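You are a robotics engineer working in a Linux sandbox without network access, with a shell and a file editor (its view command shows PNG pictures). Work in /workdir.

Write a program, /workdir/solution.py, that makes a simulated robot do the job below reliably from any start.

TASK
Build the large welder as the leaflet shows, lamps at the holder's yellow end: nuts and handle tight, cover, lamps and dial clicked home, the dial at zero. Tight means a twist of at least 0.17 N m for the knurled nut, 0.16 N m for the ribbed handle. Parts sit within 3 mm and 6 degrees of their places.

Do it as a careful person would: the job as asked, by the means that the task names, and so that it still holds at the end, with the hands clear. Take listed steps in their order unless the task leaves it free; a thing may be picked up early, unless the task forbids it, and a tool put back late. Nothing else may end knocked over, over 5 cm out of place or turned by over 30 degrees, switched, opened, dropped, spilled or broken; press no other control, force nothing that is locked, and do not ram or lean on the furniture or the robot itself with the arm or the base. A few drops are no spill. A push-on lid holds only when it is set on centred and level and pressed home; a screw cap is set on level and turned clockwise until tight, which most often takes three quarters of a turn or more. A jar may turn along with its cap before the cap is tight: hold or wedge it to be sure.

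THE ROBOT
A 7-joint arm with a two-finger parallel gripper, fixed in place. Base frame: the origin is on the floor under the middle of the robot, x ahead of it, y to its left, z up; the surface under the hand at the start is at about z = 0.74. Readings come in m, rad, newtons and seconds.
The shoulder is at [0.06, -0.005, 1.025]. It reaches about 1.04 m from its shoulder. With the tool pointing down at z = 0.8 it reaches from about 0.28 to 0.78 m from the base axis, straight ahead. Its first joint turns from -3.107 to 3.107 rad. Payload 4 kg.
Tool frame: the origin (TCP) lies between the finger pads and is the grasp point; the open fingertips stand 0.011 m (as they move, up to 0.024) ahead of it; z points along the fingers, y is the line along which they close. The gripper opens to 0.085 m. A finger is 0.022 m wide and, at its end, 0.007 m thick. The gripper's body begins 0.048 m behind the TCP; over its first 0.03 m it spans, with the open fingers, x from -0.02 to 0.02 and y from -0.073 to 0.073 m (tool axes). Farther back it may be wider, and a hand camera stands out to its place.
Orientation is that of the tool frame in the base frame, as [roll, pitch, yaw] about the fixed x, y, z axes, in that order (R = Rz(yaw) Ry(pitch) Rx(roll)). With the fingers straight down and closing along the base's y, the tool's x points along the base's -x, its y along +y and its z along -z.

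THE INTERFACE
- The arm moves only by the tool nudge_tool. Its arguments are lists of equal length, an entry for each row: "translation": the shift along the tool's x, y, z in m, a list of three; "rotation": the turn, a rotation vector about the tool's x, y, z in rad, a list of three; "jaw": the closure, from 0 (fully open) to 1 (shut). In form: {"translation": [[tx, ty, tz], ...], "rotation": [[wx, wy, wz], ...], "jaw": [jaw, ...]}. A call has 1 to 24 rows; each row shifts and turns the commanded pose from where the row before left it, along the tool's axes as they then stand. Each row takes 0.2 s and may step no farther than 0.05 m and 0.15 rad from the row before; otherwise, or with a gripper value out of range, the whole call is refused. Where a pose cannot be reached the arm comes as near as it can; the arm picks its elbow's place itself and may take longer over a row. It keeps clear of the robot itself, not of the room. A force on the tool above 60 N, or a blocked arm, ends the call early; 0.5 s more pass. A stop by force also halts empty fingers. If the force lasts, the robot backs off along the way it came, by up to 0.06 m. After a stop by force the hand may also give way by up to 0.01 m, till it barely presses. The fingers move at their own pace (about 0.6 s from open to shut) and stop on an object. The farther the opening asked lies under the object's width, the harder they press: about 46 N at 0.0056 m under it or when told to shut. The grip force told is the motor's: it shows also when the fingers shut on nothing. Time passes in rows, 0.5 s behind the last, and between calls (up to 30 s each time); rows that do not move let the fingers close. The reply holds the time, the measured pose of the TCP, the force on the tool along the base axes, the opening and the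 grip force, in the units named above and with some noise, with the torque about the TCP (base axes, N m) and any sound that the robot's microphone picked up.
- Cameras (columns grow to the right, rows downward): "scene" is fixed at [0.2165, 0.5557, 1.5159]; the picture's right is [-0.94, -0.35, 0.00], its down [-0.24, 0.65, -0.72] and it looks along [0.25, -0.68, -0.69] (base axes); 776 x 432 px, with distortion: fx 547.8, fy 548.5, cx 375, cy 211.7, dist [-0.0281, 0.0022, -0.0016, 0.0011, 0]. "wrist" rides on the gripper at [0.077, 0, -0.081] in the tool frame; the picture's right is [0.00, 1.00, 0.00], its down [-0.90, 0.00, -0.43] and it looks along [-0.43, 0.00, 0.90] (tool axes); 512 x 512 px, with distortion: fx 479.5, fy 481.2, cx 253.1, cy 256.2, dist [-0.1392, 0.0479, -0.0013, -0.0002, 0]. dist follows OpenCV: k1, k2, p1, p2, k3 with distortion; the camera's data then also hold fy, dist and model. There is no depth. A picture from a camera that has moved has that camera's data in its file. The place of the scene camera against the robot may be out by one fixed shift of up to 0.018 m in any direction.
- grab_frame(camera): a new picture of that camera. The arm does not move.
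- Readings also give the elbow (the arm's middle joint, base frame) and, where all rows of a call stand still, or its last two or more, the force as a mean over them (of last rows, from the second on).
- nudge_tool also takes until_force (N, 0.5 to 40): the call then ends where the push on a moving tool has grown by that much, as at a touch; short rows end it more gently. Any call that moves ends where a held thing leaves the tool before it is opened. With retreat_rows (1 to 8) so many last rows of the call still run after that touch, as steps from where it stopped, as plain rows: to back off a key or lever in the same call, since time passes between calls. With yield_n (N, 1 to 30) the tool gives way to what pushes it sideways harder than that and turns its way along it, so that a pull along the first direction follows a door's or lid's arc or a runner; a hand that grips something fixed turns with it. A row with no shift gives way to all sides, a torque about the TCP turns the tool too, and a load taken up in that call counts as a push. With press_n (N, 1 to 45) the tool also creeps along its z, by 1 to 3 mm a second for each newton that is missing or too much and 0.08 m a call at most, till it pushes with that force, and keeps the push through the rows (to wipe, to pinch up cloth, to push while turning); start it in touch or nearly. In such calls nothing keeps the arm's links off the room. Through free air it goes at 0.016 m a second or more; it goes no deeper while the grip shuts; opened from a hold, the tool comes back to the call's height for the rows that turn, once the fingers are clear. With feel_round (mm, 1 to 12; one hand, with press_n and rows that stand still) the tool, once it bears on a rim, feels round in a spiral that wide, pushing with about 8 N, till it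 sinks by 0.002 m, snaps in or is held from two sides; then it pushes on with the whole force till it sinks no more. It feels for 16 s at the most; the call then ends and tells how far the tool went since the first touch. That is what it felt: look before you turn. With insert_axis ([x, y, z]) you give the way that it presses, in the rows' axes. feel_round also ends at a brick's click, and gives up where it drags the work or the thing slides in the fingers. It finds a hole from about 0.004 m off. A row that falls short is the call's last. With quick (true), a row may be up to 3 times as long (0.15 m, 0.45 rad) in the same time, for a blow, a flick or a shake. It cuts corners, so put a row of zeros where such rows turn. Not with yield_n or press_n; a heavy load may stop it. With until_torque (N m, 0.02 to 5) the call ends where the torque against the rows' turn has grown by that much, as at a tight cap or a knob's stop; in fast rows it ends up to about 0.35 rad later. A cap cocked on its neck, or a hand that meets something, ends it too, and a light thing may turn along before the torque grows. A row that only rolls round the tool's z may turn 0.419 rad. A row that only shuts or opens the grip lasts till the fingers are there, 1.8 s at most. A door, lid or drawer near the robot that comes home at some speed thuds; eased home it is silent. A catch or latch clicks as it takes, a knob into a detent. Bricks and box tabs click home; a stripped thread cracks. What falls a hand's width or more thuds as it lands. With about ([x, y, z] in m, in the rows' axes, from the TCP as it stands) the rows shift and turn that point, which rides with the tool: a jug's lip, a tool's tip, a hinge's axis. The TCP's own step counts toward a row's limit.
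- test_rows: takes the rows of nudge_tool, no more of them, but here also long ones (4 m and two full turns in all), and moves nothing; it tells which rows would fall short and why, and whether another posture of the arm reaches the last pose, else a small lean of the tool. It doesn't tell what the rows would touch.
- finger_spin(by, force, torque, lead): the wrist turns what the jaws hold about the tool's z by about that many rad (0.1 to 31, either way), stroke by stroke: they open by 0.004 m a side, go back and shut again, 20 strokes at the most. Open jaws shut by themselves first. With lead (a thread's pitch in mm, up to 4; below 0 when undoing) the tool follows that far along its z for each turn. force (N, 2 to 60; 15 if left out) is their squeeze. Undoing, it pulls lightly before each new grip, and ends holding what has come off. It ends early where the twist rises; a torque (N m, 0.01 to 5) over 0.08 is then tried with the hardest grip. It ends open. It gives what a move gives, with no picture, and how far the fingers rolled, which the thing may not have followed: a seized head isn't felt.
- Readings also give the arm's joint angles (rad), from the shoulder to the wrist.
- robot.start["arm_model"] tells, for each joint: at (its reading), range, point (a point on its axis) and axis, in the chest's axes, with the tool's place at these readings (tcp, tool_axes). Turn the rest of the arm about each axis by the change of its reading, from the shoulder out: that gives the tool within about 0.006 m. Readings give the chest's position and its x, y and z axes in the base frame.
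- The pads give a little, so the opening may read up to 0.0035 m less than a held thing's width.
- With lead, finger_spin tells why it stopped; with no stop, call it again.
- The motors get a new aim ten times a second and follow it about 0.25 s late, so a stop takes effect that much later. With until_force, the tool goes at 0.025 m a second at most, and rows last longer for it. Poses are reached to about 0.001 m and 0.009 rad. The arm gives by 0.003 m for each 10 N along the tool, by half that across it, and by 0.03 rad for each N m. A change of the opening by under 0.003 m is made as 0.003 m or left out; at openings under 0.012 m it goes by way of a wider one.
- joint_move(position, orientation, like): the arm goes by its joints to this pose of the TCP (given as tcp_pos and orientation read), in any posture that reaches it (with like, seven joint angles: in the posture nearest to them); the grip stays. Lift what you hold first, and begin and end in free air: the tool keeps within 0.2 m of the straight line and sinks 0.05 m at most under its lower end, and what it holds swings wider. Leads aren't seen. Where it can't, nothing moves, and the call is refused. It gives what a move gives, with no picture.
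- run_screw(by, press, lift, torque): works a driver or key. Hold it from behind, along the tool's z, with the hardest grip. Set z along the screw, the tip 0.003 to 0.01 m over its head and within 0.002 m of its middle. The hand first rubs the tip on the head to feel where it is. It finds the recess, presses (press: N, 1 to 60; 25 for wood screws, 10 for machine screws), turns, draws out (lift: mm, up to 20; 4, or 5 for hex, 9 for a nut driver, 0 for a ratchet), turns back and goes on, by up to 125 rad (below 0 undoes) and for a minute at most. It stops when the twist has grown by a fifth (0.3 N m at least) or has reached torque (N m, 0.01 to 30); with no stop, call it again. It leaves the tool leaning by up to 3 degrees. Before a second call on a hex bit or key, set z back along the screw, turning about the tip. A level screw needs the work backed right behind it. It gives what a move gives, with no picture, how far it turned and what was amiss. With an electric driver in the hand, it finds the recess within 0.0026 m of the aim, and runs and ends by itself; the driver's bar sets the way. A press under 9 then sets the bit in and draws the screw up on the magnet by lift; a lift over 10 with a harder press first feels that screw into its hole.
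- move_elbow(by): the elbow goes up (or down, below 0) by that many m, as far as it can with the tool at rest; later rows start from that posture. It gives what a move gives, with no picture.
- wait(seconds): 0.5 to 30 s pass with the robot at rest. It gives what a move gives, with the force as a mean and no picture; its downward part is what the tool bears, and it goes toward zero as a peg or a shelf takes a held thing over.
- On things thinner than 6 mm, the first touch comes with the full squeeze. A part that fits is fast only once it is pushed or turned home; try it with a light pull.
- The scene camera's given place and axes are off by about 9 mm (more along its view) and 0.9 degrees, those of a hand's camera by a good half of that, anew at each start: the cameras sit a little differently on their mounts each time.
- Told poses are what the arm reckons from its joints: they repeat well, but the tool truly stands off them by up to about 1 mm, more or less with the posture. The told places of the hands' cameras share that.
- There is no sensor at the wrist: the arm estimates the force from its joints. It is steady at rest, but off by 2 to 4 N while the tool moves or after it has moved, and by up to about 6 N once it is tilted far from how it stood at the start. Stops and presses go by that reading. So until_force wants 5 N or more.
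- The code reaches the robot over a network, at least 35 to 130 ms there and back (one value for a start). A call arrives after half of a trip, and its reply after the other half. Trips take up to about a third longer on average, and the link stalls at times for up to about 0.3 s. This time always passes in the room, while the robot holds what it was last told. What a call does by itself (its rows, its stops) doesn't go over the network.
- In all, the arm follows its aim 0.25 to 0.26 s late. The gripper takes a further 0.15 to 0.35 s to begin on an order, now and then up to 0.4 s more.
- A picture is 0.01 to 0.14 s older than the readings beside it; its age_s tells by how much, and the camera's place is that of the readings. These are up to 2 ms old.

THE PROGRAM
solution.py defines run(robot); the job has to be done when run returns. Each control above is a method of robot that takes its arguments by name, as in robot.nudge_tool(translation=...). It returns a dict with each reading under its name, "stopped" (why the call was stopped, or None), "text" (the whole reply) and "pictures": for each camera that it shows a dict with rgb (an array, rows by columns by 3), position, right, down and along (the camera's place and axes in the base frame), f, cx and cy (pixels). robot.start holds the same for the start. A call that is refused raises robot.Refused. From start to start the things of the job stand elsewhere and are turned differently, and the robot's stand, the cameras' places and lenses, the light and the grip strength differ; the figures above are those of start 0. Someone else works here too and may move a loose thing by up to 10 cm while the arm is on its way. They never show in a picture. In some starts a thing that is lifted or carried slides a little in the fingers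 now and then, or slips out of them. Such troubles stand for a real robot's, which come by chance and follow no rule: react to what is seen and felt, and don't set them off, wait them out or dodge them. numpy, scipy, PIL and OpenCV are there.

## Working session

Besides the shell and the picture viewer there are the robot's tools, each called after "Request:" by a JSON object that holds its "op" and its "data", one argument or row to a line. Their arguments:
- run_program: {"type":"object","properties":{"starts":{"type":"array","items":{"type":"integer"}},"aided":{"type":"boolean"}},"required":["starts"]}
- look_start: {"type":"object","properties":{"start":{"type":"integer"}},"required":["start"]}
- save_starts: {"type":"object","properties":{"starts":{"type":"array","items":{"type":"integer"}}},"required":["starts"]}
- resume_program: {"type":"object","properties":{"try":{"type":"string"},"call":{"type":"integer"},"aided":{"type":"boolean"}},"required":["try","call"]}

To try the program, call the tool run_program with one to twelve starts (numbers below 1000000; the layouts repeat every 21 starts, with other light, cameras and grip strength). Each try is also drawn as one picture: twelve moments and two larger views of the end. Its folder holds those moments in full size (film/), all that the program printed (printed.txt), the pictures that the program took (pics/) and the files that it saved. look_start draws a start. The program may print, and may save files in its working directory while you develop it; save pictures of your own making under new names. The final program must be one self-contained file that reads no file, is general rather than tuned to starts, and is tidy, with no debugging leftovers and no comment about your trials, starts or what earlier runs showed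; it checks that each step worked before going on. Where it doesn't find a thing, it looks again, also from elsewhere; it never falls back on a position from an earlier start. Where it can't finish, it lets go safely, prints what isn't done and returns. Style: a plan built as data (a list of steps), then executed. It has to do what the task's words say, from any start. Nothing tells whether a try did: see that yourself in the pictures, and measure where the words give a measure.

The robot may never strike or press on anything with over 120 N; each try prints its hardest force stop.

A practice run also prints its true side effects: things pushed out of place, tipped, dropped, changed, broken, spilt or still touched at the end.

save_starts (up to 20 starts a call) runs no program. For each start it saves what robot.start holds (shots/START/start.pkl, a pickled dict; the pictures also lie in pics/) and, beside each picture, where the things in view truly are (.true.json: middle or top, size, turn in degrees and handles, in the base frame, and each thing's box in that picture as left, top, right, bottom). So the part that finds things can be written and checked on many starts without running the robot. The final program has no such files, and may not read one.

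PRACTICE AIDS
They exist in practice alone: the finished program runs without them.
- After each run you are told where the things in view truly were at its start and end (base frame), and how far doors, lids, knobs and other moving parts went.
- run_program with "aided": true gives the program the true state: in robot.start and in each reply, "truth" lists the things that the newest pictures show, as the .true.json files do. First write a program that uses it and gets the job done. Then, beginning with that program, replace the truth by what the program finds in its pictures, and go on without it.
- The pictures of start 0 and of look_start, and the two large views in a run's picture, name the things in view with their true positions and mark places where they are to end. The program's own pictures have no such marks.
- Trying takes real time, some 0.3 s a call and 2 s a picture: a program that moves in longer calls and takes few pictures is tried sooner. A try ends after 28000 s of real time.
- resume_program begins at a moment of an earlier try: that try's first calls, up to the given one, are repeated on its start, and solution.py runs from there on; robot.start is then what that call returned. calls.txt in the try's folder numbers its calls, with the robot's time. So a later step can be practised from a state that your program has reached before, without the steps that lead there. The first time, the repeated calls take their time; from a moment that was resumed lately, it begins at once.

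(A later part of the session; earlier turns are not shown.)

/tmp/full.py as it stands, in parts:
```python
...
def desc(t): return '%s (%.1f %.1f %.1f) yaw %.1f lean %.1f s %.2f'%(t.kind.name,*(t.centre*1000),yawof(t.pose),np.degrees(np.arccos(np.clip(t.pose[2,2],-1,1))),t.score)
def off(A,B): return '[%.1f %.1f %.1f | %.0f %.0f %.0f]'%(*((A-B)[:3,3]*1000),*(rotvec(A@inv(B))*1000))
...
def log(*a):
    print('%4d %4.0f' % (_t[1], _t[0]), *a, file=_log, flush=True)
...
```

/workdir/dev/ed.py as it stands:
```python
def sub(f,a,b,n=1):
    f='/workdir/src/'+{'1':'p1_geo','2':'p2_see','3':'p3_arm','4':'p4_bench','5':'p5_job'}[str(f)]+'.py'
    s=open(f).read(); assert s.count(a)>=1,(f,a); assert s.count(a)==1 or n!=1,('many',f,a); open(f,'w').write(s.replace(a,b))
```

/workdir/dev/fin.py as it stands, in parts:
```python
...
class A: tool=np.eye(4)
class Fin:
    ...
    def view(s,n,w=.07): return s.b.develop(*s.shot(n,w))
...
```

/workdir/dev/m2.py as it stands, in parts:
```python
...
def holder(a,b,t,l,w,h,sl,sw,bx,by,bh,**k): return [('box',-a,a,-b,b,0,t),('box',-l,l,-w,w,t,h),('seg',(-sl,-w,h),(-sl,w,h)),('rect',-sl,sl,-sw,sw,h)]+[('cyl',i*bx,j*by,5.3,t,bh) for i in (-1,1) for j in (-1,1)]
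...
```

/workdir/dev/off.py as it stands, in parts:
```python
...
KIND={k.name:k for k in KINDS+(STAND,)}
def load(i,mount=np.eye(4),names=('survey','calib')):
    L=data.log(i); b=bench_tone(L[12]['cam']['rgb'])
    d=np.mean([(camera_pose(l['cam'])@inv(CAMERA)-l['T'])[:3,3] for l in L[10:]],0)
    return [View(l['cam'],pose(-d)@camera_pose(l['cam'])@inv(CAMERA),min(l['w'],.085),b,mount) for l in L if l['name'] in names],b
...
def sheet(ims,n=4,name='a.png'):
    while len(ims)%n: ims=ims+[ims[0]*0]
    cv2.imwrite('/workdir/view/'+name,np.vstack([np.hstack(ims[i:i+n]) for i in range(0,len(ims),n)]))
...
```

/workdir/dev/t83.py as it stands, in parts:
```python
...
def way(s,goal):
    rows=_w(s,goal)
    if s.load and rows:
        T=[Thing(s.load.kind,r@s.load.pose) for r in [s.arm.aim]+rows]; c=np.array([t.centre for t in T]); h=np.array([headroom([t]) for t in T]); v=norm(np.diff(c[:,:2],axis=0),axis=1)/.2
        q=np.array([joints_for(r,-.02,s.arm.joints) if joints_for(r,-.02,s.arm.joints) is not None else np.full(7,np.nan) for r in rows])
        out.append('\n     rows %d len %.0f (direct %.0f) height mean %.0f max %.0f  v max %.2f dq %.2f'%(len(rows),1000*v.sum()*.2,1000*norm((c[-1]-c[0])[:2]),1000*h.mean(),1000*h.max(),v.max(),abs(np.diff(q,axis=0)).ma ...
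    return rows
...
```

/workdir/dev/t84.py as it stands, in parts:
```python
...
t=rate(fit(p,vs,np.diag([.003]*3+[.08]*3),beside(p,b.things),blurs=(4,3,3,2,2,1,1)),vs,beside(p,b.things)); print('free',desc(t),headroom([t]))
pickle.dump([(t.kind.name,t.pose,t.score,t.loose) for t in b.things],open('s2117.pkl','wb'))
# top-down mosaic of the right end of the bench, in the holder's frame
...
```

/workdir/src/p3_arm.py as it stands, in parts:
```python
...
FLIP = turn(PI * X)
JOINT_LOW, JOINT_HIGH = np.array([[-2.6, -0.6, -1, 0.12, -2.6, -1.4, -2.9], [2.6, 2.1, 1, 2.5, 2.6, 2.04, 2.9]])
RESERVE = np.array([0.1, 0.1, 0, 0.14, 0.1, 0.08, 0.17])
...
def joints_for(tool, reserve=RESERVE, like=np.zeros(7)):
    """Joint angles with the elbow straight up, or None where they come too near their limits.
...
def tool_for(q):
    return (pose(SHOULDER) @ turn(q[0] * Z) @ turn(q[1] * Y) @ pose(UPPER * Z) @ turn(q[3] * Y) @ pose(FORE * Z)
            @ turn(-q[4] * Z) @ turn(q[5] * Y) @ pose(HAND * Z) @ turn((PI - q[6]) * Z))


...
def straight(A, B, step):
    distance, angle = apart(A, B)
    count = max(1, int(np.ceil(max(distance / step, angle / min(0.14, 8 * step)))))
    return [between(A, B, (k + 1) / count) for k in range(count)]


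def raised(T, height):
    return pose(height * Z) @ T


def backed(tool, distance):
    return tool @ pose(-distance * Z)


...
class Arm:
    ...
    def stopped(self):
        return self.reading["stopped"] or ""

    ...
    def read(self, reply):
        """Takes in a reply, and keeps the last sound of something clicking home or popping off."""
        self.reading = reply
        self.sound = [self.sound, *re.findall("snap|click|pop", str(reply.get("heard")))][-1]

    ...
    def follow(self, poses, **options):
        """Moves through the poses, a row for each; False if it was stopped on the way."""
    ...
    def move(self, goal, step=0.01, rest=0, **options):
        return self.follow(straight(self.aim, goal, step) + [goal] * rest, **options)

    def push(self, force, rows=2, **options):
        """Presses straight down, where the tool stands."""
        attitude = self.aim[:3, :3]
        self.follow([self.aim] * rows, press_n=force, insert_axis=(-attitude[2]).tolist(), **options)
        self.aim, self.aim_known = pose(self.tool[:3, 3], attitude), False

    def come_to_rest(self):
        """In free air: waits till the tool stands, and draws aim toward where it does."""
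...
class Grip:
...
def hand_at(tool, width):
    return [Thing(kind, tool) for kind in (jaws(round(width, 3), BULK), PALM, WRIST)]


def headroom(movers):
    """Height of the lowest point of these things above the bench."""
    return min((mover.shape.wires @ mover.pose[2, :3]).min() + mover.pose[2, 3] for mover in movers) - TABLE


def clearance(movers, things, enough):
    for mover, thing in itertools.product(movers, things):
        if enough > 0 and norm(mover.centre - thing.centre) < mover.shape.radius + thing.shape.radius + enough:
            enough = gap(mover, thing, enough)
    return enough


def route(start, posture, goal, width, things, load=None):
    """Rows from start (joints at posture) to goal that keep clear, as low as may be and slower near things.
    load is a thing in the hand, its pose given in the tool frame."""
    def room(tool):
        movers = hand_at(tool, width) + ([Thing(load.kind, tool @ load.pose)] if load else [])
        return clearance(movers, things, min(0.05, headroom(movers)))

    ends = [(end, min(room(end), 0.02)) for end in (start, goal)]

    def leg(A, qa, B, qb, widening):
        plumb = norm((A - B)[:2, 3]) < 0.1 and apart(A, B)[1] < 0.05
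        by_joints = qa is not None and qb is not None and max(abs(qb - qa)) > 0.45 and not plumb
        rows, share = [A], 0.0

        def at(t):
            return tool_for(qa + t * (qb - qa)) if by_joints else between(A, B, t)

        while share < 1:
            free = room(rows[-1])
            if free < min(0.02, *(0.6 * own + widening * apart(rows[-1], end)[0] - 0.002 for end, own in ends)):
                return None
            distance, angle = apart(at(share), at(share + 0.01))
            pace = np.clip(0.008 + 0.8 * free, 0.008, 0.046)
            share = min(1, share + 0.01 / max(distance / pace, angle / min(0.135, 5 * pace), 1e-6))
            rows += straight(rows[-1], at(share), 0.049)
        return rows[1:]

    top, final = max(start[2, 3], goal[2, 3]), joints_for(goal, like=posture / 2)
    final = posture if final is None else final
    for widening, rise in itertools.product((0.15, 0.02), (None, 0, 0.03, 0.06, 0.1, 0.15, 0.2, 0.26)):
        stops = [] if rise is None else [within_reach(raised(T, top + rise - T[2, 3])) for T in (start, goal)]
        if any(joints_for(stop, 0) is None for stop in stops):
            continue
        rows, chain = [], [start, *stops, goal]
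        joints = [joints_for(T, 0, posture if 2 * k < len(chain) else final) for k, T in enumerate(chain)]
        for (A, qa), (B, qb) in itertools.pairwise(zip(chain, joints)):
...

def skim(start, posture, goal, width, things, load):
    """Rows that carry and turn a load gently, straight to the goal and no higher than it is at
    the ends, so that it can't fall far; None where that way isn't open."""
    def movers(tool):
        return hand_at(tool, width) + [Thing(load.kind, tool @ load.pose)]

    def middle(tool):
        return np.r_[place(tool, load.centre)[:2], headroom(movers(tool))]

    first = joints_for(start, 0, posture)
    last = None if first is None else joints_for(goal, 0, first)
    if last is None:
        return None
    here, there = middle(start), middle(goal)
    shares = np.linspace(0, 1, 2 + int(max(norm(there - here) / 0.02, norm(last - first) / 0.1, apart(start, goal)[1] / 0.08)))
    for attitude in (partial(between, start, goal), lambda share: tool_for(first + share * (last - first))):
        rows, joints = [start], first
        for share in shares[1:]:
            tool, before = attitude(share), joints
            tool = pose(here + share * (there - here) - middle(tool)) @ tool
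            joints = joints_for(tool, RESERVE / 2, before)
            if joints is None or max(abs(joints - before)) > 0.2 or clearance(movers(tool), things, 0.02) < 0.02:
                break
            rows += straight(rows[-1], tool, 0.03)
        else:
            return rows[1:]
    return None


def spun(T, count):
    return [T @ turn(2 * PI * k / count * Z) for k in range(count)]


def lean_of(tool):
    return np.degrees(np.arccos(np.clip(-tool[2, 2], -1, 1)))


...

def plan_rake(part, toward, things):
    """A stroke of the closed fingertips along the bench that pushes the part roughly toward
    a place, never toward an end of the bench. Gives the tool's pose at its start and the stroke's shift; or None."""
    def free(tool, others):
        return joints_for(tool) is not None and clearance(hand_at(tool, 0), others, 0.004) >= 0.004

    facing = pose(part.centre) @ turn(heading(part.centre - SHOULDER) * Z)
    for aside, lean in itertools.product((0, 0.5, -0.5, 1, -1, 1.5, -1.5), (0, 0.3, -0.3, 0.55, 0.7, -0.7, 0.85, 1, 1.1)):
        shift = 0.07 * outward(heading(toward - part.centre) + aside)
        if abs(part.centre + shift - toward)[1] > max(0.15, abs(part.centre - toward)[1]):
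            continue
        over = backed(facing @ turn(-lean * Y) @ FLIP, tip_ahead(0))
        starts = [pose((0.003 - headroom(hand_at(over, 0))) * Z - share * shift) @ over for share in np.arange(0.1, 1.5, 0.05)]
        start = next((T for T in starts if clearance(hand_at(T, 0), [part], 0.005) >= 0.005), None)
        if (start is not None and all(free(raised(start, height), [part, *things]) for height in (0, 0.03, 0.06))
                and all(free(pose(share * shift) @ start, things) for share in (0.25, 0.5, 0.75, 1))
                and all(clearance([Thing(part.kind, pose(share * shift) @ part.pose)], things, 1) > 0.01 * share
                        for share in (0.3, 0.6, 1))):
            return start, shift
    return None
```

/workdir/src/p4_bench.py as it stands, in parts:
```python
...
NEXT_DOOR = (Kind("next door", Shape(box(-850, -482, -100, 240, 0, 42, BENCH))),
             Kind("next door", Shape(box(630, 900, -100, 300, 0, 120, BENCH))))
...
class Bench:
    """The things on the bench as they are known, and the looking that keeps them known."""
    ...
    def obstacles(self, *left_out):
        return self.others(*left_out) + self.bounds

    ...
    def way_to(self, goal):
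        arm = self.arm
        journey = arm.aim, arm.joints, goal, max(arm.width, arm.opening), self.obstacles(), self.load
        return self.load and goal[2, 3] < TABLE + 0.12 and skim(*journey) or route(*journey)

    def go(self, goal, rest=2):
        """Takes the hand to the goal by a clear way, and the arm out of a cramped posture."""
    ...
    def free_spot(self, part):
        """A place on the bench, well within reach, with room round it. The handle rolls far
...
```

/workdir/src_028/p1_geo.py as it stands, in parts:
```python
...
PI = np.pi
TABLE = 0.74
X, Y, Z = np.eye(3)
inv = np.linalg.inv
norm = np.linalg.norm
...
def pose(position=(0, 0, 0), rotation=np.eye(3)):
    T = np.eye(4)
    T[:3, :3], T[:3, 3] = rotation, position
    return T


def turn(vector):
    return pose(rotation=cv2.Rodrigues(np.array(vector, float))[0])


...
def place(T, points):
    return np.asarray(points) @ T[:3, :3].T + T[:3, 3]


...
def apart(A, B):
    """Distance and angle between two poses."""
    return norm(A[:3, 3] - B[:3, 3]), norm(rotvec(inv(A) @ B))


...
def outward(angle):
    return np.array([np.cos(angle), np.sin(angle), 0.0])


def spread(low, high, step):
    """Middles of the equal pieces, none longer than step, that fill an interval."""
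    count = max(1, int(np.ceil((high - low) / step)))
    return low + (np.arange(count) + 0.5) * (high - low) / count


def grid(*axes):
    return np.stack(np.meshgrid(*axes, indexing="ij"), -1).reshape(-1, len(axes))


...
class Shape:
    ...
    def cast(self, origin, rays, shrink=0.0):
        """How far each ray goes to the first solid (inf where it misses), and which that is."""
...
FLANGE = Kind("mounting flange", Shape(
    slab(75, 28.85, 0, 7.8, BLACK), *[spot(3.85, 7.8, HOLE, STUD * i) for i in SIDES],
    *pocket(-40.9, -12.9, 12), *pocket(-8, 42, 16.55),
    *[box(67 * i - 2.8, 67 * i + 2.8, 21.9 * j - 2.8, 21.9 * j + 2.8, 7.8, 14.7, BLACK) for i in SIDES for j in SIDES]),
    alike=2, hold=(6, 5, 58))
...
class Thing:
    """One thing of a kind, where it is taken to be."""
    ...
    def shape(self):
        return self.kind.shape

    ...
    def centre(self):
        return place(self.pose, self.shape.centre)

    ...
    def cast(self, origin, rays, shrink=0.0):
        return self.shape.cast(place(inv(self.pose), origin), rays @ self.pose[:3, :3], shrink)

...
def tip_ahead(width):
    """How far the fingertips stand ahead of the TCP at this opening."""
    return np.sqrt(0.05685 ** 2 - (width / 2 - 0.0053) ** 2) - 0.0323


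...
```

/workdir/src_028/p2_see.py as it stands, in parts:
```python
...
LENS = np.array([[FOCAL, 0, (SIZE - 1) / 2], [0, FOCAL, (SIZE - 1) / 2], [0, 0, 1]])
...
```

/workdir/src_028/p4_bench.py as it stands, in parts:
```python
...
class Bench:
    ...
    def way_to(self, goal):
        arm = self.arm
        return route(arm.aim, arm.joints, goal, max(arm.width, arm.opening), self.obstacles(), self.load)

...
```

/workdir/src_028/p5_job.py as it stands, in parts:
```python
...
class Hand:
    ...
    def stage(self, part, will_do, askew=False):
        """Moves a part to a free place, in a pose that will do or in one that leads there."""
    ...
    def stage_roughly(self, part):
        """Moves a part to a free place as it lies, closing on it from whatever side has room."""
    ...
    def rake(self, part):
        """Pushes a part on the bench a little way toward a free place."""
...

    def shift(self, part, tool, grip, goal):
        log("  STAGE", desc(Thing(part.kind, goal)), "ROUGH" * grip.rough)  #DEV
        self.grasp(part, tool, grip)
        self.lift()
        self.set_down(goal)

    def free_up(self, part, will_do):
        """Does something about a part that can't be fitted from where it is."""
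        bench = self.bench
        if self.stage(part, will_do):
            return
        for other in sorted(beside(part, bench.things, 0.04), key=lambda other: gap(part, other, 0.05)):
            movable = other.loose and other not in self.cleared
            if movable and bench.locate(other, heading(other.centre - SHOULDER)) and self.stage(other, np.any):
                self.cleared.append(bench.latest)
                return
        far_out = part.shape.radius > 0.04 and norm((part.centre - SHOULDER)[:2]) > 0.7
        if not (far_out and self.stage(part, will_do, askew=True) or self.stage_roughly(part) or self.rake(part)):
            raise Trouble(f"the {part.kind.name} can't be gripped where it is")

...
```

```bash
cd /workdir/dev; export OMP_NUM_THREADS=1 OPENBLAS_NUM_THREADS=1
python3 - <<'E'
import re
f='/workdir/src/p3_arm.py'; s=open(f).read()
a=s.index('def skim('); b=s.index('def spun(')
s=s[:a]+'''def skim(start, posture, goal, width, things, load):
    """Rows that carry and turn a load gently, straight to the goal and no higher than it is at
    the ends, so that it can't fall far; None where that way isn't open. The wrist's joints
    turn evenly, and the other three keep the load on its way."""
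    def movers(joints):
        return hand_at(tool_for(joints), width) + [Thing(load.kind, tool_for(joints) @ load.pose)]

    def middle(joints):
        return np.r_[movers(joints)[-1].centre[:2], headroom(movers(joints))]

    first, last = joints_for(start, 0, posture), joints_for(goal, like=posture / 2)
    if first is None or last is None:
        return None
    here, there, upper = middle(first), middle(last), np.eye(7)[[0, 1, 3]]
    count = 1 + int(max(norm(there - here) / 0.02, norm(last - first) / 0.12))
    rows, change = [start], np.zeros(3)
    for share in np.arange(1, count) / count:
        even, wanted = first + share * (last - first), here + share * (there - here)
        change = least_squares(lambda guess: middle(even + guess @ upper) - wanted, change, max_nfev=6).x
        joints = even + change @ upper
        strained = np.minimum(joints - JOINT_LOW, JOINT_HIGH - joints) < RESERVE / 2
        if strained.any() or norm(middle(joints) - wanted) > 0.003 or clearance(movers(joints), things, 0.015) < 0.015:
            return None
        rows += straight(rows[-1], tool_for(joints), 0.04)
    return rows[1:] + straight(rows[-1], goal, 0.04)


'''+s[b:]
open(f,'w').write(s)
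E
(python3 t83.py 1 3 5 7 9 11 13 15 17 19 > t83.out 2>&1 &); time python3 t83.py 0 2 4 6 8 10 12 14 16 18 | grep -v "max 18[0-9]  v max 0.23"; sleep 3; grep -v "max 18[0-9]  v max 0.23" t83.out
```

```text
0 
     rows 17 len 257 (direct 257) height mean 25 max 30  v max 0.08 dq 0.10
     rows 27 len 0 (direct 0) height mean 25 max 30  v max 0.00 dq 0.09
2 
     rows 32 len 97 (direct 97) height mean 26 max 30  v max 0.03 dq 0.10
4 
     rows 16 len 213 (direct 213) height mean 25 max 29  v max 0.07 dq 0.10
6 
     rows 26 len 199 (direct 199) height mean 25 max 29  v max 0.04 dq 0.09
8 
     rows 36 len 168 (direct 168) height mean 25 max 30  v max 0.04 dq 0.10
10 
     rows 33 len 215 (direct 215) height mean 26 max 30  v max 0.06 dq 0.08
12 
     rows 16 len 411 (direct 384) height mean 43 max 64  v max 0.24 dq 0.42
     rows 23 len 49 (direct 0) height mean 56 max 86  v max 0.02 dq 0.15
14 
     rows 19 len 322 (direct 322) height mean 25 max 30  v max 0.09 dq 0.08
16 
     rows 13 len 254 (direct 254) height mean 25 max 30  v max 0.10 dq 0.05
     rows 27 len 0 (direct 0) height mean 25 max 30  v max 0.00 dq 0.11
18 
     rows 16 len 258 (direct 258) height mean 25 max 30  v max 0.08 dq 0.11
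1 
     rows 20 len 271 (direct 271) height mean 24 max 30  v max 0.09 dq 0.10
3 
     rows 29 len 257 (direct 257) height mean 24 max 30  v max 0.06 dq 0.10
5 
     rows 29 len 207 (direct 197) height mean 101 max 160  v max 0.07 dq 0.53
7 
     rows 11 len 210 (direct 210) height mean 25 max 30  v max 0.10 dq 0.06
     rows 28 len 222 (direct 0) height mean 87 max 160  v max 0.08 dq 2.79
9 
     rows 13 len 212 (direct 212) height mean 25 max 30  v max 0.08 dq 0.09
     rows 25 len 20 (direct 20) height mean 25 max 29  v max 0.00 dq 0.11
11 
     rows 26 len 101 (direct 101) height mean 25 max 29  v max 0.02 dq 0.11
13 
     rows 12 len 168 (direct 168) height mean 25 max 30  v max 0.07 dq 0.11
     rows 21 len 20 (direct 20) height mean 25 max 30  v max 0.00 dq 0.10
15 
     rows 11 len 210 (direct 210) height mean 25 max 30  v max 0.10 dq 0.10
     rows 28 len 0 (direct 0) height mean 25 max 29  v max 0.00 dq 0.09
17 
     rows 13 len 258 (direct 258) height mean 25 max 30  v max 0.10 dq 0.09
     rows 21 len 130 (direct 0) height mean 75 max 153  v max 0.12 dq 0.21
19 
     rows 24 len 246 (direct 246) height mean 25 max 30  v max 0.05 dq 0.08
real	0m17.211s
user	0m17.047s
sys	0m0.036s
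```

```bash
cd /workdir; cat build.py; ls dev/*.py | tr '\n' ' '; cat dev/harness*.py 2>/dev/null | head -80; tail -22 runs/028_start2117/calls.txt | tr '\n' ';' | sed 's/ s nudge_tool/n/g; s/ s grab_frame/G/g'; grep -n "LEAST_SCORE =" src/*.py
```

```text
import sys,glob
src=''.join(open(f).read() for f in sorted(glob.glob('/workdir/src/p*.py')))
if 'final' in sys.argv:
    src=''.join(l for l in src.splitlines(True) if '#DEV' not in l)
else:
    src+='\n\n'+open('/workdir/dev/draw.py').read()+open('/workdir/dev/harness.py').read()
compile(src,'solution.py','exec')
open('/workdir/solution.py','w').write(src); print(len(src.splitlines()),'lines')
dev/at.py dev/ba.py dev/calib0.py dev/chk.py dev/cmp.py dev/data.py dev/dims.py dev/draw.py dev/e1.py dev/e10.py dev/e11.py dev/e12.py dev/e2.py dev/e3.py dev/e4.py dev/e5.py dev/e6.py dev/e9.py dev/ed.py dev/fin.py dev/harness.py dev/harness_clean.py dev/lib0.py dev/lib1.py dev/lint.py dev/m1.py dev/m2.py dev/m3.py dev/meas.py dev/mkstate.py dev/off.py dev/rel.py dev/s.py dev/sheet2.py dev/sim.py dev/slips.py dev/t1.py dev/t10.py dev/t11.py dev/t12.py dev/t2.py dev/t20.py dev/t21.py dev/t22.py dev/t23.py dev/t24.py dev/t25.py dev/t26.py dev/t27.py dev/t28.py dev/t3.py dev/t30.py dev/t31.py dev/t32.py dev/t33.py dev/t34.py dev/t35.py dev/t36.py dev/t37.py dev/t38.py dev/t39.py dev/t4.py dev/t40.py dev/t41.py dev/t42.py dev/t43.py dev/t44.py dev/t45.py dev/t46.py dev/t47.py dev/t48.py dev/t49.py dev/t5.py dev/t50.py dev/t51.py dev/t52.py dev/t53.py dev/t54.py dev/t55.py dev/t56.py dev/t57.py dev/t58.py dev/t59.py dev/t6.py dev/t60.py dev/t61.py dev/t7.py dev/t70.py dev/t71.py dev/t72.py dev/t73.py dev/t74.py dev/t75.py dev/t76.py dev/t77.py dev/t78.py dev/t79.py dev/t8.py dev/t80.py dev/t81.py dev/t82.py dev/t83.py dev/t84.py dev/t85.py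 dev/t9.py dev/tr.py dev/v.py 
# ---- development harness
import pickle, time, os, traceback, json
cv2.setNumThreads(1)
np.set_printoptions(precision=1, suppress=True, linewidth=200)
_log = open('log.txt', 'w'); _rec = []; _t = [0.0, 0]; _pics = {}
def log(*a):
    print('%4d %4.0f' % (_t[1], _t[0]), *a, file=_log, flush=True)
def _dump(things): return [(t.kind.name, t.pose.copy(), t.score, t.loose) for t in things]
def record(bench, picture, view):
    _rec.append(dict(n=picture['n'], tool=view.tool, width=view.width, tone=bench.tone, mount=bench.mount, things=_dump(bench.things),
                     load=_dump([bench.load]) if bench.load else None))
def mark(job, left):
    b = job.bench
    log('==', left[0].name if left else 'end', 'cpu %.0f' % time.process_time(), np.round(job.arm.reading['joint angles'], 2).tolist())
    pickle.dump(dict(things=_dump(b.things), fitted={k: b.things.index(v) for k, v in job.fitted.items()}, mount=b.mount, offset=b.offset, tone=b.tone,
                     lift=job.arm.lift, left=len(left), aim=job.arm.aim, opening=job.arm.opening, call=_t[1]), open('state_%d.pkl' % _t[1], 'wb'))
    pickle.dump(_rec, open('rec.pkl', 'wb'))
class _Robot:
    def __init__(self, robot): self._r = robot; self.start = robot.start; self.Refused = robot.Refused
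    def __getattr__(self, name):
        def f(**k):
            _t[1] += 1
            r = getattr(self._r, name)(**k)
            _t[0] = r.get('t', _t[0])
            if 'wrist' in r.get('pictures', {}): _pics[len(_pics)] = 1; r['pictures']['wrist']['n'] = (len(_pics), _t[1])
            print(_t[1], name, np.round(r.get('joint angles', []), 2).tolist(), file=_jl, flush=True)
            if r.get('truth'): _truth.append((_t[1], r['truth']))
            for k in r:
                if k not in _usual and k != 'taken' and not k.startswith(('stopped in', 'the tool went', 'fingers rolled', 'strokes')): log('  EXTRA', k, str(r[k])[:150])
            return r
        return f
_truth = []; _jl = open('joints.txt', 'w'); _todo = None
_usual = ('stopped,text,t,tcp_pos,orientation,wrist_force,wrist_torque,gripper_width,gripper_force,joint angles,elbow,pictures,truth,mean force,chest position,chest axes,' "joints allow a turn about the tool's z of").split(',')
_run = run
def run(robot):
    global PLAN
    if os.path.exists('/workdir/dev/resume.txt'):
        s = pickle.load(open(open('/workdir/dev/resume.txt').read().strip(), 'rb'))
        _t[1] = s['call']; todo = PLAN[len(PLAN) - s['left']:][:s.get('steps', 99)]; globals()['_todo'] = todo
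        def prepare(job):
            b = job.bench; K = {k.name: k for k in sum(GROUPS, (HOLDER, STAND))}
            b.things = [Thing(K[n], T, sc, lo) for n, T, sc, lo in s['things']]; b.holder = b.things[0]; b.bounds = [Thing(k, b.holder.pose, loose=False) for k in NEXT_DOOR]
            job.fitted = {k: b.things[i] for k, i in s['fitted'].items()}
            b.mount, b.offset, b.tone = s['mount'], s['offset'], s['tone']; job.arm.aim, job.arm.opening, job.arm.lift = s['aim'], s['opening'], s.get('lift', np.zeros(3))
        Job.prepare = prepare
        if s.get('clicked'):
            _c = Job.carry_out
            def carry_out(job, step):
                Job.carry_out = _c; job.arm.sound = "snap"; job.persist(partial(job.attempt, step), job.seat(step))
            Job.carry_out = carry_out
    if os.path.exists('/workdir/dev/survey_only'): PLAN = []
    try:
        _run(_Robot(robot))
    except Exception:
        log(traceback.format_exc()); print(traceback.format_exc()[-600:])
    log('END cpu %.0f' % time.process_time())
    pickle.dump(_rec, open('rec.pkl', 'wb')); pickle.dump(_truth, open('truth.pkl', 'wb'))

# ---- development harness
import pickle, time, os, traceback, json
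cv2.setNumThreads(1)
np.set_printoptions(precision=1, suppress=True, linewidth=200)
_log = open('log.txt', 'w'); _rec = []; _t = [0.0, 0]; _pics = {}
def log(*a):
    print('%4d %4.0f' % (_t[1], _t[0]), *a, file=_log, flush=True)
def _dump(things): return [(t.kind.name, t.pose.copy(), t.score, t.loose) for t in things]
def record(bench, picture, view):
    _rec.append(dict(n=picture['n'], tool=view.tool, width=view.width, tone=bench.tone, mount=bench.mount, things=_dump(bench.things),
                     load=_dump([bench.load]) if bench.load else None))
def mark(job, left):
    b = job.bench
    log('==', left[0].name if left else 'end', 'cpu %.0f' % time.process_time(), np.round(job.arm.reading['joint angles'], 2).tolist())
    pickle.dump(dict(things=_dump(b.things), fitted={k: b.things.index(v) for k, v in job.fitted.items()}, mount=b.mount, offset=b.offset, tone=b.tone,
                     lift=job.arm.lift, left=len(left), aim=job.arm.aim, opening=job.arm.opening, call=_t[1]), open('state_%d.pkl' % _t[1], 'wb'))
    pickle.dump(_rec, open('rec.pkl', 'wb'))
class _Robot:
    def __init__(self, robot): self._r = robot; self.start = robot.start; self.Refused = robot.Refused
    def __getattr__(self, name):
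        def f(**k):
356 710.5n;357 714.4n;358 715.4n;359 715.6G;360 717.8n;361 718.0G;362 743.1n;363 745.4n;364 745.6G;365 747.8n;366 747.9G;367 771.6n;368 774.0n;369 774.1G;370 776.3n;371 776.5G;372 801.2n;373 803.6n;374 803.7G;375 806.0n;376 806.1G;377 830.2n;src/p2_see.py:136:LEAST_SCORE = 0.3
```

```bash
cd /workdir; sed -n 1,204p src/p2_see.py
```

```text
# ---------------------------------------------------------------- pictures

CAMERA = pose((0.0769, 0, -0.0813)) @ turn(-0.4446 * Y) @ turn(PI / 2 * Z)  # in the tool frame
SIZE, FOCAL = 544, 480.0
LENS = np.array([[FOCAL, 0, (SIZE - 1) / 2], [0, FOCAL, (SIZE - 1) / 2], [0, 0, 1]])

# Colours as (brightness, red less green, blue less green) in logarithms, relative to the
# bench top: label, mean, spread, weight.
PALETTE = (
    (BENCH, (-0.1, 0.0, 0.0), (0.2, 0.012, 0.02), 10),
    (BENCH, (-0.55, 0.005, -0.01), (0.2, 0.02, 0.035), 2),
    (BLUE, (-0.85, -0.5, 0.95), (0.35, 0.18, 0.2), 2),
    (GOLD, (-0.35, 0.14, -0.65), (0.35, 0.06, 0.25), 1),
    (GREEN, (-0.85, -1.7, -0.72), (0.35, 0.7, 0.18), 2),
    (RED, (-0.65, 1.15, 0.27), (0.3, 0.35, 0.1), 1),
    (BLACK, (-0.78, -0.1, 0.22), (0.22, 0.022, 0.04), 1),
    (BLACK, (-1.55, -0.02, 0.07), (0.35, 0.06, 0.09), 2),
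    (WHITE, (0.4, -0.075, 0.135), (0.13, 0.016, 0.024), 0.5),
    (WHITE, (-0.08, -0.042, 0.088), (0.2, 0.018, 0.03), 0.5),
    (GREY, (0.2, -0.11, 0.21), (0.26, 0.02, 0.026), 1),
    (WOOD, (-0.27, 0.13, -0.11), (0.14, 0.025, 0.035), 0.5),
    (WOOD, (-1.0, 0.16, -0.12), (0.25, 0.035, 0.045), 0.5),
)

# How well a pixel's label (column) suits a model's colour (row).
SUITS = np.eye(len(COLOURS), dtype=np.float32)
SUITS[WHITE, [GREY, BENCH]] = 0.5, 0.3
SUITS[GREY, WHITE] = 0.7
SUITS[GLEAM, [GREY, WHITE]] = 1
SUITS[STEEL, [GREY, WHITE, BLACK]] = 1, 0.8, 0.6
SUITS[SHINY, [GREY, WHITE, BLACK, BENCH, GOLD]] = 1, 1, 0.8, 0.7, 0.5
SUITS[HOLE, [BLACK, BENCH, WOOD]] = 1, 0.5, 0.5
SUITS[PAPER, [WHITE, GREY, BLACK, BLUE, GREEN, RED, GOLD]] = 1, 1, 0.6, 0.6, 0.6, 0.6, 0.6


def tones(rgb):
    light = np.log(cv2.GaussianBlur(rgb.astype(np.float32), (0, 0), 0.7) + 8)
    return cv2.transform(light, np.array([[1 / 3, 1 / 3, 1 / 3], [1, -1, 0], [0, -1, 1]]))


def bench_tone(rgb):
    """The colour of the bench top, which fills most of a picture of the work."""
    tone = tones(rgb)[::4, ::4].reshape(-1, 3)
    tan = (tone[:, 0] > 4) & (abs(tone[:, 1] - 0.14) < 0.16) & (abs(tone[:, 2] + 0.25) < 0.18)
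    return np.median(tone[tan] if tan.any() else tone, axis=0)


def classify(rgb, bench):
    tone = cv2.split(tones(rgb) - bench)
    best = np.full(rgb.shape[:2], np.inf, np.float32)
    labels = np.zeros(rgb.shape[:2], np.uint8)
    for label, mean, width, weight in PALETTE:
        misfit = sum(np.square((t - m) / w) for t, m, w in zip(tone, mean, width))
        cost = (misfit + 6) * float(np.prod(width) / weight) ** 0.22
        labels[cost < best] = label
        best = np.minimum(best, cost)
    return labels


def camera_pose(picture):
    axes = np.c_[picture["right"], picture["down"], picture["along"]]
    return pose(picture["position"], Rotation.from_matrix(axes).as_matrix())


def lens_of(picture):
    matrix = [[picture["f"], 0, picture["cx"]], [0, picture.get("fy", picture["f"]), picture["cy"]], [0, 0, 1]]
    return np.array(matrix, float), np.array(picture.get("dist", [0] * 5), float)


class View:
    """A picture of the hand camera with its distortion taken out."""

    def __init__(self, picture, tool, width, bench, mount):
        maps = cv2.initUndistortRectifyMap(*lens_of(picture), None, LENS, (SIZE, SIZE), cv2.CV_32FC1)
        rows, columns = picture["rgb"].shape[:2]
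        self.rgb = cv2.remap(picture["rgb"], *maps, cv2.INTER_CUBIC, borderMode=cv2.BORDER_REPLICATE)
        self.inside = (maps[0] > 2) & (maps[0] < columns - 3) & (maps[1] > 2) & (maps[1] < rows - 3)
        self.labels = classify(self.rgb, bench)
        self.tool, self.width, self.told = tool, width, tool @ CAMERA
        self.fingers = Thing(jaws(width, PADS), tool)
        self.remount(mount)

    def remount(self, mount):
        self.pose = self.told @ mount
        self.eye = self.pose[:3, 3]
        self.open = self.inside.copy()
        hand = Thing(jaws(self.width, SHADE), self.tool)
        for low, high in zip(hand.shape.low, hand.shape.high):
            outline = cv2.convexHull(np.rint(self.project(place(hand.pose, grid(*zip(low, high))))).astype(np.int32))
            cv2.fillConvexPoly(self.open.view(np.uint8), outline, 0)
        self.free = self.open.copy()

    def project(self, points):
        local = (points - self.eye) @ self.pose[:3, :3]
        return FOCAL * local[..., :2] / np.maximum(local[..., 2:], 0.01) + LENS[:2, 2]

    def rays(self, pixels):
        return np.c_[(pixels - LENS[:2, 2]) / FOCAL, np.ones(len(pixels))] @ self.pose[:3, :3].T

    def shows(self, points, mask=None):
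        pixels = np.rint(self.project(points)).astype(int)
        u, v = np.clip(pixels, 0, SIZE - 1).T
        return (self.open if mask is None else mask)[v, u] & (pixels[:, 0] == u) & (pixels[:, 1] == v)

    def draw(self, thing, others=(), cells=48):
        """The thing's colours on a window of the picture (-1 beside it, -2 where others show
        there, -3 where they hide it), and that window."""
        outline = self.project(place(thing.pose, thing.shape.corners))
        low, high = np.clip(outline.min(0), 0, SIZE), np.clip(outline.max(0), 0, SIZE)
        step = max(1, round(np.sqrt(np.prod(high - low)) / cells))
        low, high = np.clip([low - 3 * step - 3, high + 3 * step + 3], 0, SIZE).astype(int)
        columns, rows = (np.arange(a, b, step) for a, b in zip(low, high))
        rays = self.rays(grid(rows, columns)[:, ::-1])
        depth, solid = thing.cast(self.eye, rays)
        colours = np.where(depth < np.inf, thing.shape.colour[solid], -1)
        for other in others:
            colours = np.where(other.cast(self.eye, rays)[0] < depth, -2 - (depth < np.inf), colours)
        return colours.reshape(len(rows), len(columns)), np.s_[low[1]:high[1]:step, low[0]:high[0]:step]

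    def explain(self, thing):
        """Takes the pixels that a known thing accounts for out of further searches."""
        colours, (rows, columns) = self.draw(thing, cells=110)
        window = np.s_[rows.start:rows.stop, columns.start:columns.stop]
        labels = self.labels[window]
        for colour in np.unique(colours[colours >= 0]):
            area = cv2.resize(np.uint8(colours == colour), None, fx=rows.step, fy=rows.step,
                              interpolation=cv2.INTER_NEAREST)
            area = cv2.dilate(area, np.ones((rows.step + 4,) * 2, np.uint8))[:labels.shape[0], :labels.shape[1]]
            self.free[window] &= ~((area > 0) & (SUITS[colour, labels] > 0) & (labels != BENCH))


# ---------------------------------------------------------------- fitting models to pictures

LEAST_SCORE = 0.3


def edge_terms(thing, view, blur, others=()):
    """Matches the thing's visible edges with the picture's, within about blur pixels. Gives
    the edge points, pixels moved per metre moved, offsets in pixels and weights."""
    eye = place(inv(thing.pose), view.eye)
    points, tangents = thing.shape.edges(eye)
    world = place(thing.pose, points)
    keep = np.flatnonzero(view.shows(world, view.inside if thing is view.fingers else None))
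    for cover in (thing, *others):
        if len(keep):
            keep = keep[cover.cast(view.eye, world[keep] - view.eye, 0.15 * MM)[0] > 0.999]
    if not len(keep):
        return np.zeros((0, 3)), np.zeros((0, 3)), np.zeros(0), np.zeros(0)
    world, sight = world[keep], world[keep] - view.eye
    across = np.cross(sight, tangents[keep] @ thing.pose[:3, :3].T)
    normal = across @ view.pose[:3, :2]
    length = norm(normal, axis=1, keepdims=True) + 1e-9
    slopes = FOCAL * across / length / (sight @ view.pose[:3, 2:3])
    steps = np.arange(-2.5 * blur - 1.5, 2.5 * blur + 1.6, 0.5)
    probes = np.float32(view.project(world)[:, None] + (normal / length)[:, None] * steps[:, None])
    profile = np.float32(cv2.remap(view.rgb, probes[..., 0], probes[..., 1], cv2.INTER_CUBIC))
    contrast = norm(profile[:, 3:] - profile[:, :-3], axis=2) / ((profile[:, 3:] + profile[:, :-3]).mean(2) + 60)
    before, here, after = contrast[:, :-2], contrast[:, 1:-1], contrast[:, 2:]
    peak = (here > before) & (here >= after)
    offsets = steps[1:-4] + 0.75 + 0.25 * (after - before) / np.where(peak, 2 * here - before - after, 1)
    votes = peak * here ** 2 / (here ** 2 + 0.07 ** 2) * np.exp(-0.5 * (offsets / blur) ** 2)
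    total = votes.sum(1)
    weights = total / (total + 0.15) * np.minimum(1, 3 * length[:, 0] / norm(sight, axis=1))
    return world, slopes, (votes * offsets).sum(1) / (total + 1e-9), weights


def jacobian(points, slopes, centre):
    return np.c_[slopes, np.cross(points - centre, slopes)]


def slide(thing, rise=0.0):
    """Freedom of a thing at rest: likely twists (rows), in the base frame."""
    spins = thing.kind.same != 0 or abs(thing.pose[2, 2]) < 0.9
    tips = 0.06 * thing.fallen
    return np.diag([0.01, 0.01, max(rise, tips / 30), tips, tips, 0.2 * spins])


def fit(thing, views, freedom=None, others=(), blurs=(4, 3, 2, 1.5, 1, 0.8, 0.8)):
    """A copy of the thing, moved within its freedom till its edges lie on those seen."""
    freedom = slide(thing) if freedom is None else freedom
    moved, amounts = Thing(thing.kind, thing.pose), np.zeros(len(freedom))
    for blur in blurs:
        stiffness, pull = np.eye(len(freedom)), -amounts
        for view in views:
            points, slopes, offsets, weights = edge_terms(moved, view, blur, others)
            J = jacobian(points, slopes, moved.centre) @ freedom.T
            stiffness = stiffness + (J.T * weights) @ J / blur ** 2
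            pull = pull + J.T @ (weights * offsets) / blur ** 2
        amounts = amounts + np.linalg.solve(stiffness, pull) * (1.4 if blur > 1 else 1)
        moved.pose = twisted(thing.pose, amounts @ freedom, thing.centre)
    return moved


def edge_score(thing, views, others=()):
    """The share of the thing's visible edges that the pictures bear out."""
    weights = np.concatenate([edge_terms(thing, view, 0.8, others)[3] for view in views])
    return weights.sum() / (len(weights) + 5)


def colour_score(thing, views, others=()):
    """How well the thing's colours fill its outline, and how far they end there."""
    (counts, hits), margin, spill, total = np.zeros((2, len(COLOURS))), 1.0, 0.0, 1.0
```

```bash
cd /workdir/dev; export OMP_NUM_THREADS=1 OPENBLAS_NUM_THREADS=1
python3 - <<'E'
from ed import sub
f='/workdir/src/p3_arm.py'; s=open(f).read()
a=s.index('def skim('); b=s.index('def spun(')
s=s[:a]+s[b:]
s=s.replace('def route(','''def skim(start, posture, goal, width, load):
    """Rows that carry and turn a load gently, straight to a goal just over the bench and no
    higher than it is at the ends, so that it can't fall far; or None. The wrist's joints turn
    evenly, and the other three keep the load on its way."""
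    def middle(joints):
        held = Thing(load.kind, tool_for(joints) @ load.pose)
        return np.r_[held.centre[:2], headroom([held, *hand_at(tool_for(joints), width)])]

    first, last = joints_for(start, 0, posture), joints_for(goal, like=posture / 2)
    if first is None or last is None or middle(last)[2] > 0.025:
        return None
    here, there, upper = middle(first), middle(last), np.eye(7)[[0, 1, 3]]
    count = 1 + int(max(norm(there - here) / 0.02, norm(last - first) / 0.12))
    rows, change = [start], np.zeros(3)
    for share in np.arange(1, count) / count:
        even, wanted = first + share * (last - first), here + share * (there - here)
        change = least_squares(lambda guess: middle(even + guess @ upper) - wanted, change, max_nfev=6).x
        joints = even + change @ upper
        if (np.minimum(joints - JOINT_LOW, JOINT_HIGH - joints) < RESERVE / 2).any() or norm(middle(joints) - wanted) > 0.003:
            return None
        rows += straight(rows[-1], tool_for(joints), 0.04)
    return rows[1:] + straight(rows[-1], goal, 0.04)


def route(''')
s+='''

def plan_drag(part, toward, things):
    """A stroke of the closed fingertips, pressed on the part's top, that draws it away from what
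    it lies against. Gives the tool's pose at its start and the stroke's shift; or None."""
    def room(shift):
        return clearance([Thing(part.kind, pose(shift + 0.003 * Z) @ part.pose)], things, 0.05)

    own, shifts = room(0 * Z), [0.05 * outward(angle) for angle in spread(0, 2 * PI, 0.4)]
    shifts = [shift for shift in shifts if room(shift) > own + 0.01
              and all(room(share * shift) > min(own, 0.003) - 0.001 for share in (0.1, 0.25, 0.5))]
    shifts.sort(key=lambda shift: 0.2 * norm((part.centre + shift - toward)[:2]) - room(shift))
    spots = place(part.pose, part.shape.centre + 0.5 * grid(*[(0, -1, 1)] * 3) * (part.shape.corners[-1] - part.shape.centre))
    for lean, yaw, spot in itertools.product((0, 0.3, 0.55, 0.8), spread(0, 2 * PI, 0.8), spots if shifts else ()):
        start = backed(pose(spot + 0.05 * Z) @ turn(yaw * Z) @ turn(lean * Y) @ FLIP, tip_ahead(0))
        if joints_for(start) is None:
            continue
        for _ in range(4):
            start = raised(start, -clearance(hand_at(start, 0), [part], 0.06))
        if part.cast(place(start, tip_ahead(0) * Z), -Z[None])[0][0] < 0.005:
            for shift in shifts[:3]:
                way = [raised(start, 0.04), start, *(pose(share * shift) @ start for share in (0.3, 0.6, 1))]
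                if all(is_free(tool, things) for tool in way):
                    return start, shift
    return None
'''
s=s.replace('''def plan_rake(''','''def is_free(tool, things):
    """Whether the closed hand can take this pose."""
    return joints_for(tool) is not None and clearance(hand_at(tool, 0), things, 0.004) >= 0.004


def plan_rake(''')
s=s.replace('''    def free(tool, others):
        return joints_for(tool) is not None and clearance(hand_at(tool, 0), others, 0.004) >= 0.004

''','').replace('all(free(raised(start, height), [part','all(is_free(raised(start, height), [part').replace('all(free(pose(share * shift) @ start, things)','all(is_free(pose(share * shift) @ start, things)')
open(f,'w').write(s)
sub(3,'''    ends = [(end, min(room(end), 0.02)) for end in (start, goal)]

''','''    def needed(tool, widening):
        return min(0.02, *(0.6 * own + widening * apart(tool, end)[0] - 0.002 for end, own in ends))

''')
sub(3,'''            if free < min(0.02, *(0.6 * own + widening * apart(rows[-1], end)[0] - 0.002 for end, own in ends)):''','''            if free < needed(rows[-1], widening):''')
sub(3,'''    top, final = max(start''','''    ends = [(end, min(room(end), 0.02)) for end in (start, goal)]
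    rows = load and skim(start, posture, goal, width, load)
    if rows and all(room(tool) >= min(0.015, needed(tool, 0.15)) for tool in rows):
        return rows
    top, final = max(start''')
sub(4,'''        journey = arm.aim, arm.joints, goal, max(arm.width, arm.opening), self.obstacles(), self.load
        return self.load and goal[2, 3] < TABLE + 0.12 and skim(*journey) or route(*journey)''','''        return route(arm.aim, arm.joints, goal, max(arm.width, arm.opening), self.obstacles(), self.load)''')
sub(5,'''    def shift(self, part, tool, grip, goal):''','''    def drag(self, part):
        """Draws a part a little way out of a tight place, with the fingertips pressed on its top."""
        arm, bench = self.arm, self.bench
        plan = plan_drag(part, bench.free_spot(part), bench.obstacles(part))
        if plan:
            start, shift = plan
            log("  DRAG", desc(part), shift * 1000, "lean %.0f" % lean_of(start))  #DEV
            arm.opening = 0
            bench.go(raised(start, 0.04))
            arm.move(raised(start, 0.01))
            arm.move(raised(start, -0.004), 0.002, until_force=6)
            log("  touch", off(arm.tool, start), arm.force, arm.stopped[:40])  #DEV
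            arm.push(12, rows=3)
            log("  pushed", off(arm.tool, start), arm.force, arm.stopped[:40])  #DEV
            arm.push(12, rows=12, shift=shift)
            log("  dragged", off(arm.tool, start), arm.force, arm.stopped[:40])  #DEV
            part.pose = pose((arm.aim - start)[:3, 3] * (0.8, 0.8, 0)) @ part.pose
            arm.move(raised(arm.aim, 0.05), 0.008, rest=2)
            arm.come_to_rest()
        return bool(plan)

    def shift(self, part, tool, grip, goal):''')
sub(3,'''    def push(self, force, rows=2, **options):
        """Presses straight down, where the tool stands."""
        attitude = self.aim[:3, :3]
        self.follow([self.aim] * rows, press_n''','''    def push(self, force, rows=2, shift=0 * Z, **options):
        """Presses straight down, where the tool stands or while it slides by shift."""
        attitude, way = self.aim[:3, :3], [pose(shift * (k + 1) / rows) @ self.aim for k in range(rows)]
        self.follow(way, press_n''')
sub(5,'''        if not (far_out and self.stage(part, will_do, askew=True) or self.stage_roughly(part) or self.rake(part)):''','''        if not (far_out and self.stage(part, will_do, askew=True) or self.stage_roughly(part) or self.rake(part) or self.drag(part)):''')
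E
cat > t86.py <<'E'
from fin import *
O.log=lambda *a:None
th=[Thing(KIND[n],P,sc,lo) for n,P,sc,lo in pickle.load(open('s2117.pkl','rb'))]; b=Bench(A()); b.things=th; b.holder=th[0]; b.bounds=[Thing(k,th[0].pose,loose=False) for k in NEXT_DOOR]
p=[t for t in th if t.kind is FLANGE][0]; t0=time.time(); pl=plan_drag(p,b.free_spot(p),b.obstacles(p)); print(time.time()-t0, pl and (pl[0][:3,3]*1000,lean_of(pl[0]),pl[1]*1000))
r=Fin('027_start1070'); H=r.b.holder.pose; ims=[]
for n in (763,765,751):
    v=r.view(n); plane=H@np.array([[.001,0,.5],[0,-.001,.4],[0,0,0],[0,0,1]]); M=LENS@(inv(v.pose)@plane)[:3]
    im=cv2.warpPerspective(v.rgb[:,:,::-1].copy(),M,(500,700),flags=cv2.WARP_INVERSE_MAP|cv2.INTER_LINEAR)
    for x in range(0,500,100): cv2.line(im,(x,0),(x,799),(0,255,255)); cv2.putText(im,str(500+x),(x+2,12),0,.45,(0,255,255))
    for y in range(0,800,100): cv2.line(im,(0,y),(499,y),(0,255,255)); cv2.putText(im,str(400-y),(2,y+26),0,.45,(0,255,255))
    ims.append(im)
sheet([cv2.resize(i,None,fx=.8,fy=.8) for i in ims],3)
E
(python3 t83.py 5 7 12 17 0 > t83.out 2>&1 &); python3 t86.py; grep -v "max 18[0-9]  v max 0.23" t83.out
```

```text
0.07284832000732422 (array([ 681.74, -187.84,  779.09]), np.float64(0.0), array([ 41.57, -27.78,   0.  ]))
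5 
     rows 29 len 207 (direct 197) height mean 101 max 160  v max 0.07 dq 0.53
7 
     rows 11 len 210 (direct 210) height mean 25 max 30  v max 0.10 dq 0.06
     rows 28 len 222 (direct 0) height mean 87 max 160  v max 0.08 dq 2.79
12 
     rows 16 len 411 (direct 384) height mean 43 max 64  v max 0.24 dq 0.42
     rows 25 len 0 (direct 0) height mean 25 max 31  v max 0.00 dq 0.11
17 
     rows 13 len 258 (direct 258) height mean 25 max 30  v max 0.10 dq 0.09
     rows 23 len 0 (direct 0) height mean 25 max 29  v max 0.00 dq 0.10
0 
     rows 17 len 257 (direct 257) height mean 25 max 30  v max 0.08 dq 0.10
     rows 27 len 0 (direct 0) height mean 25 max 30  v max 0.00 dq 0.09
```

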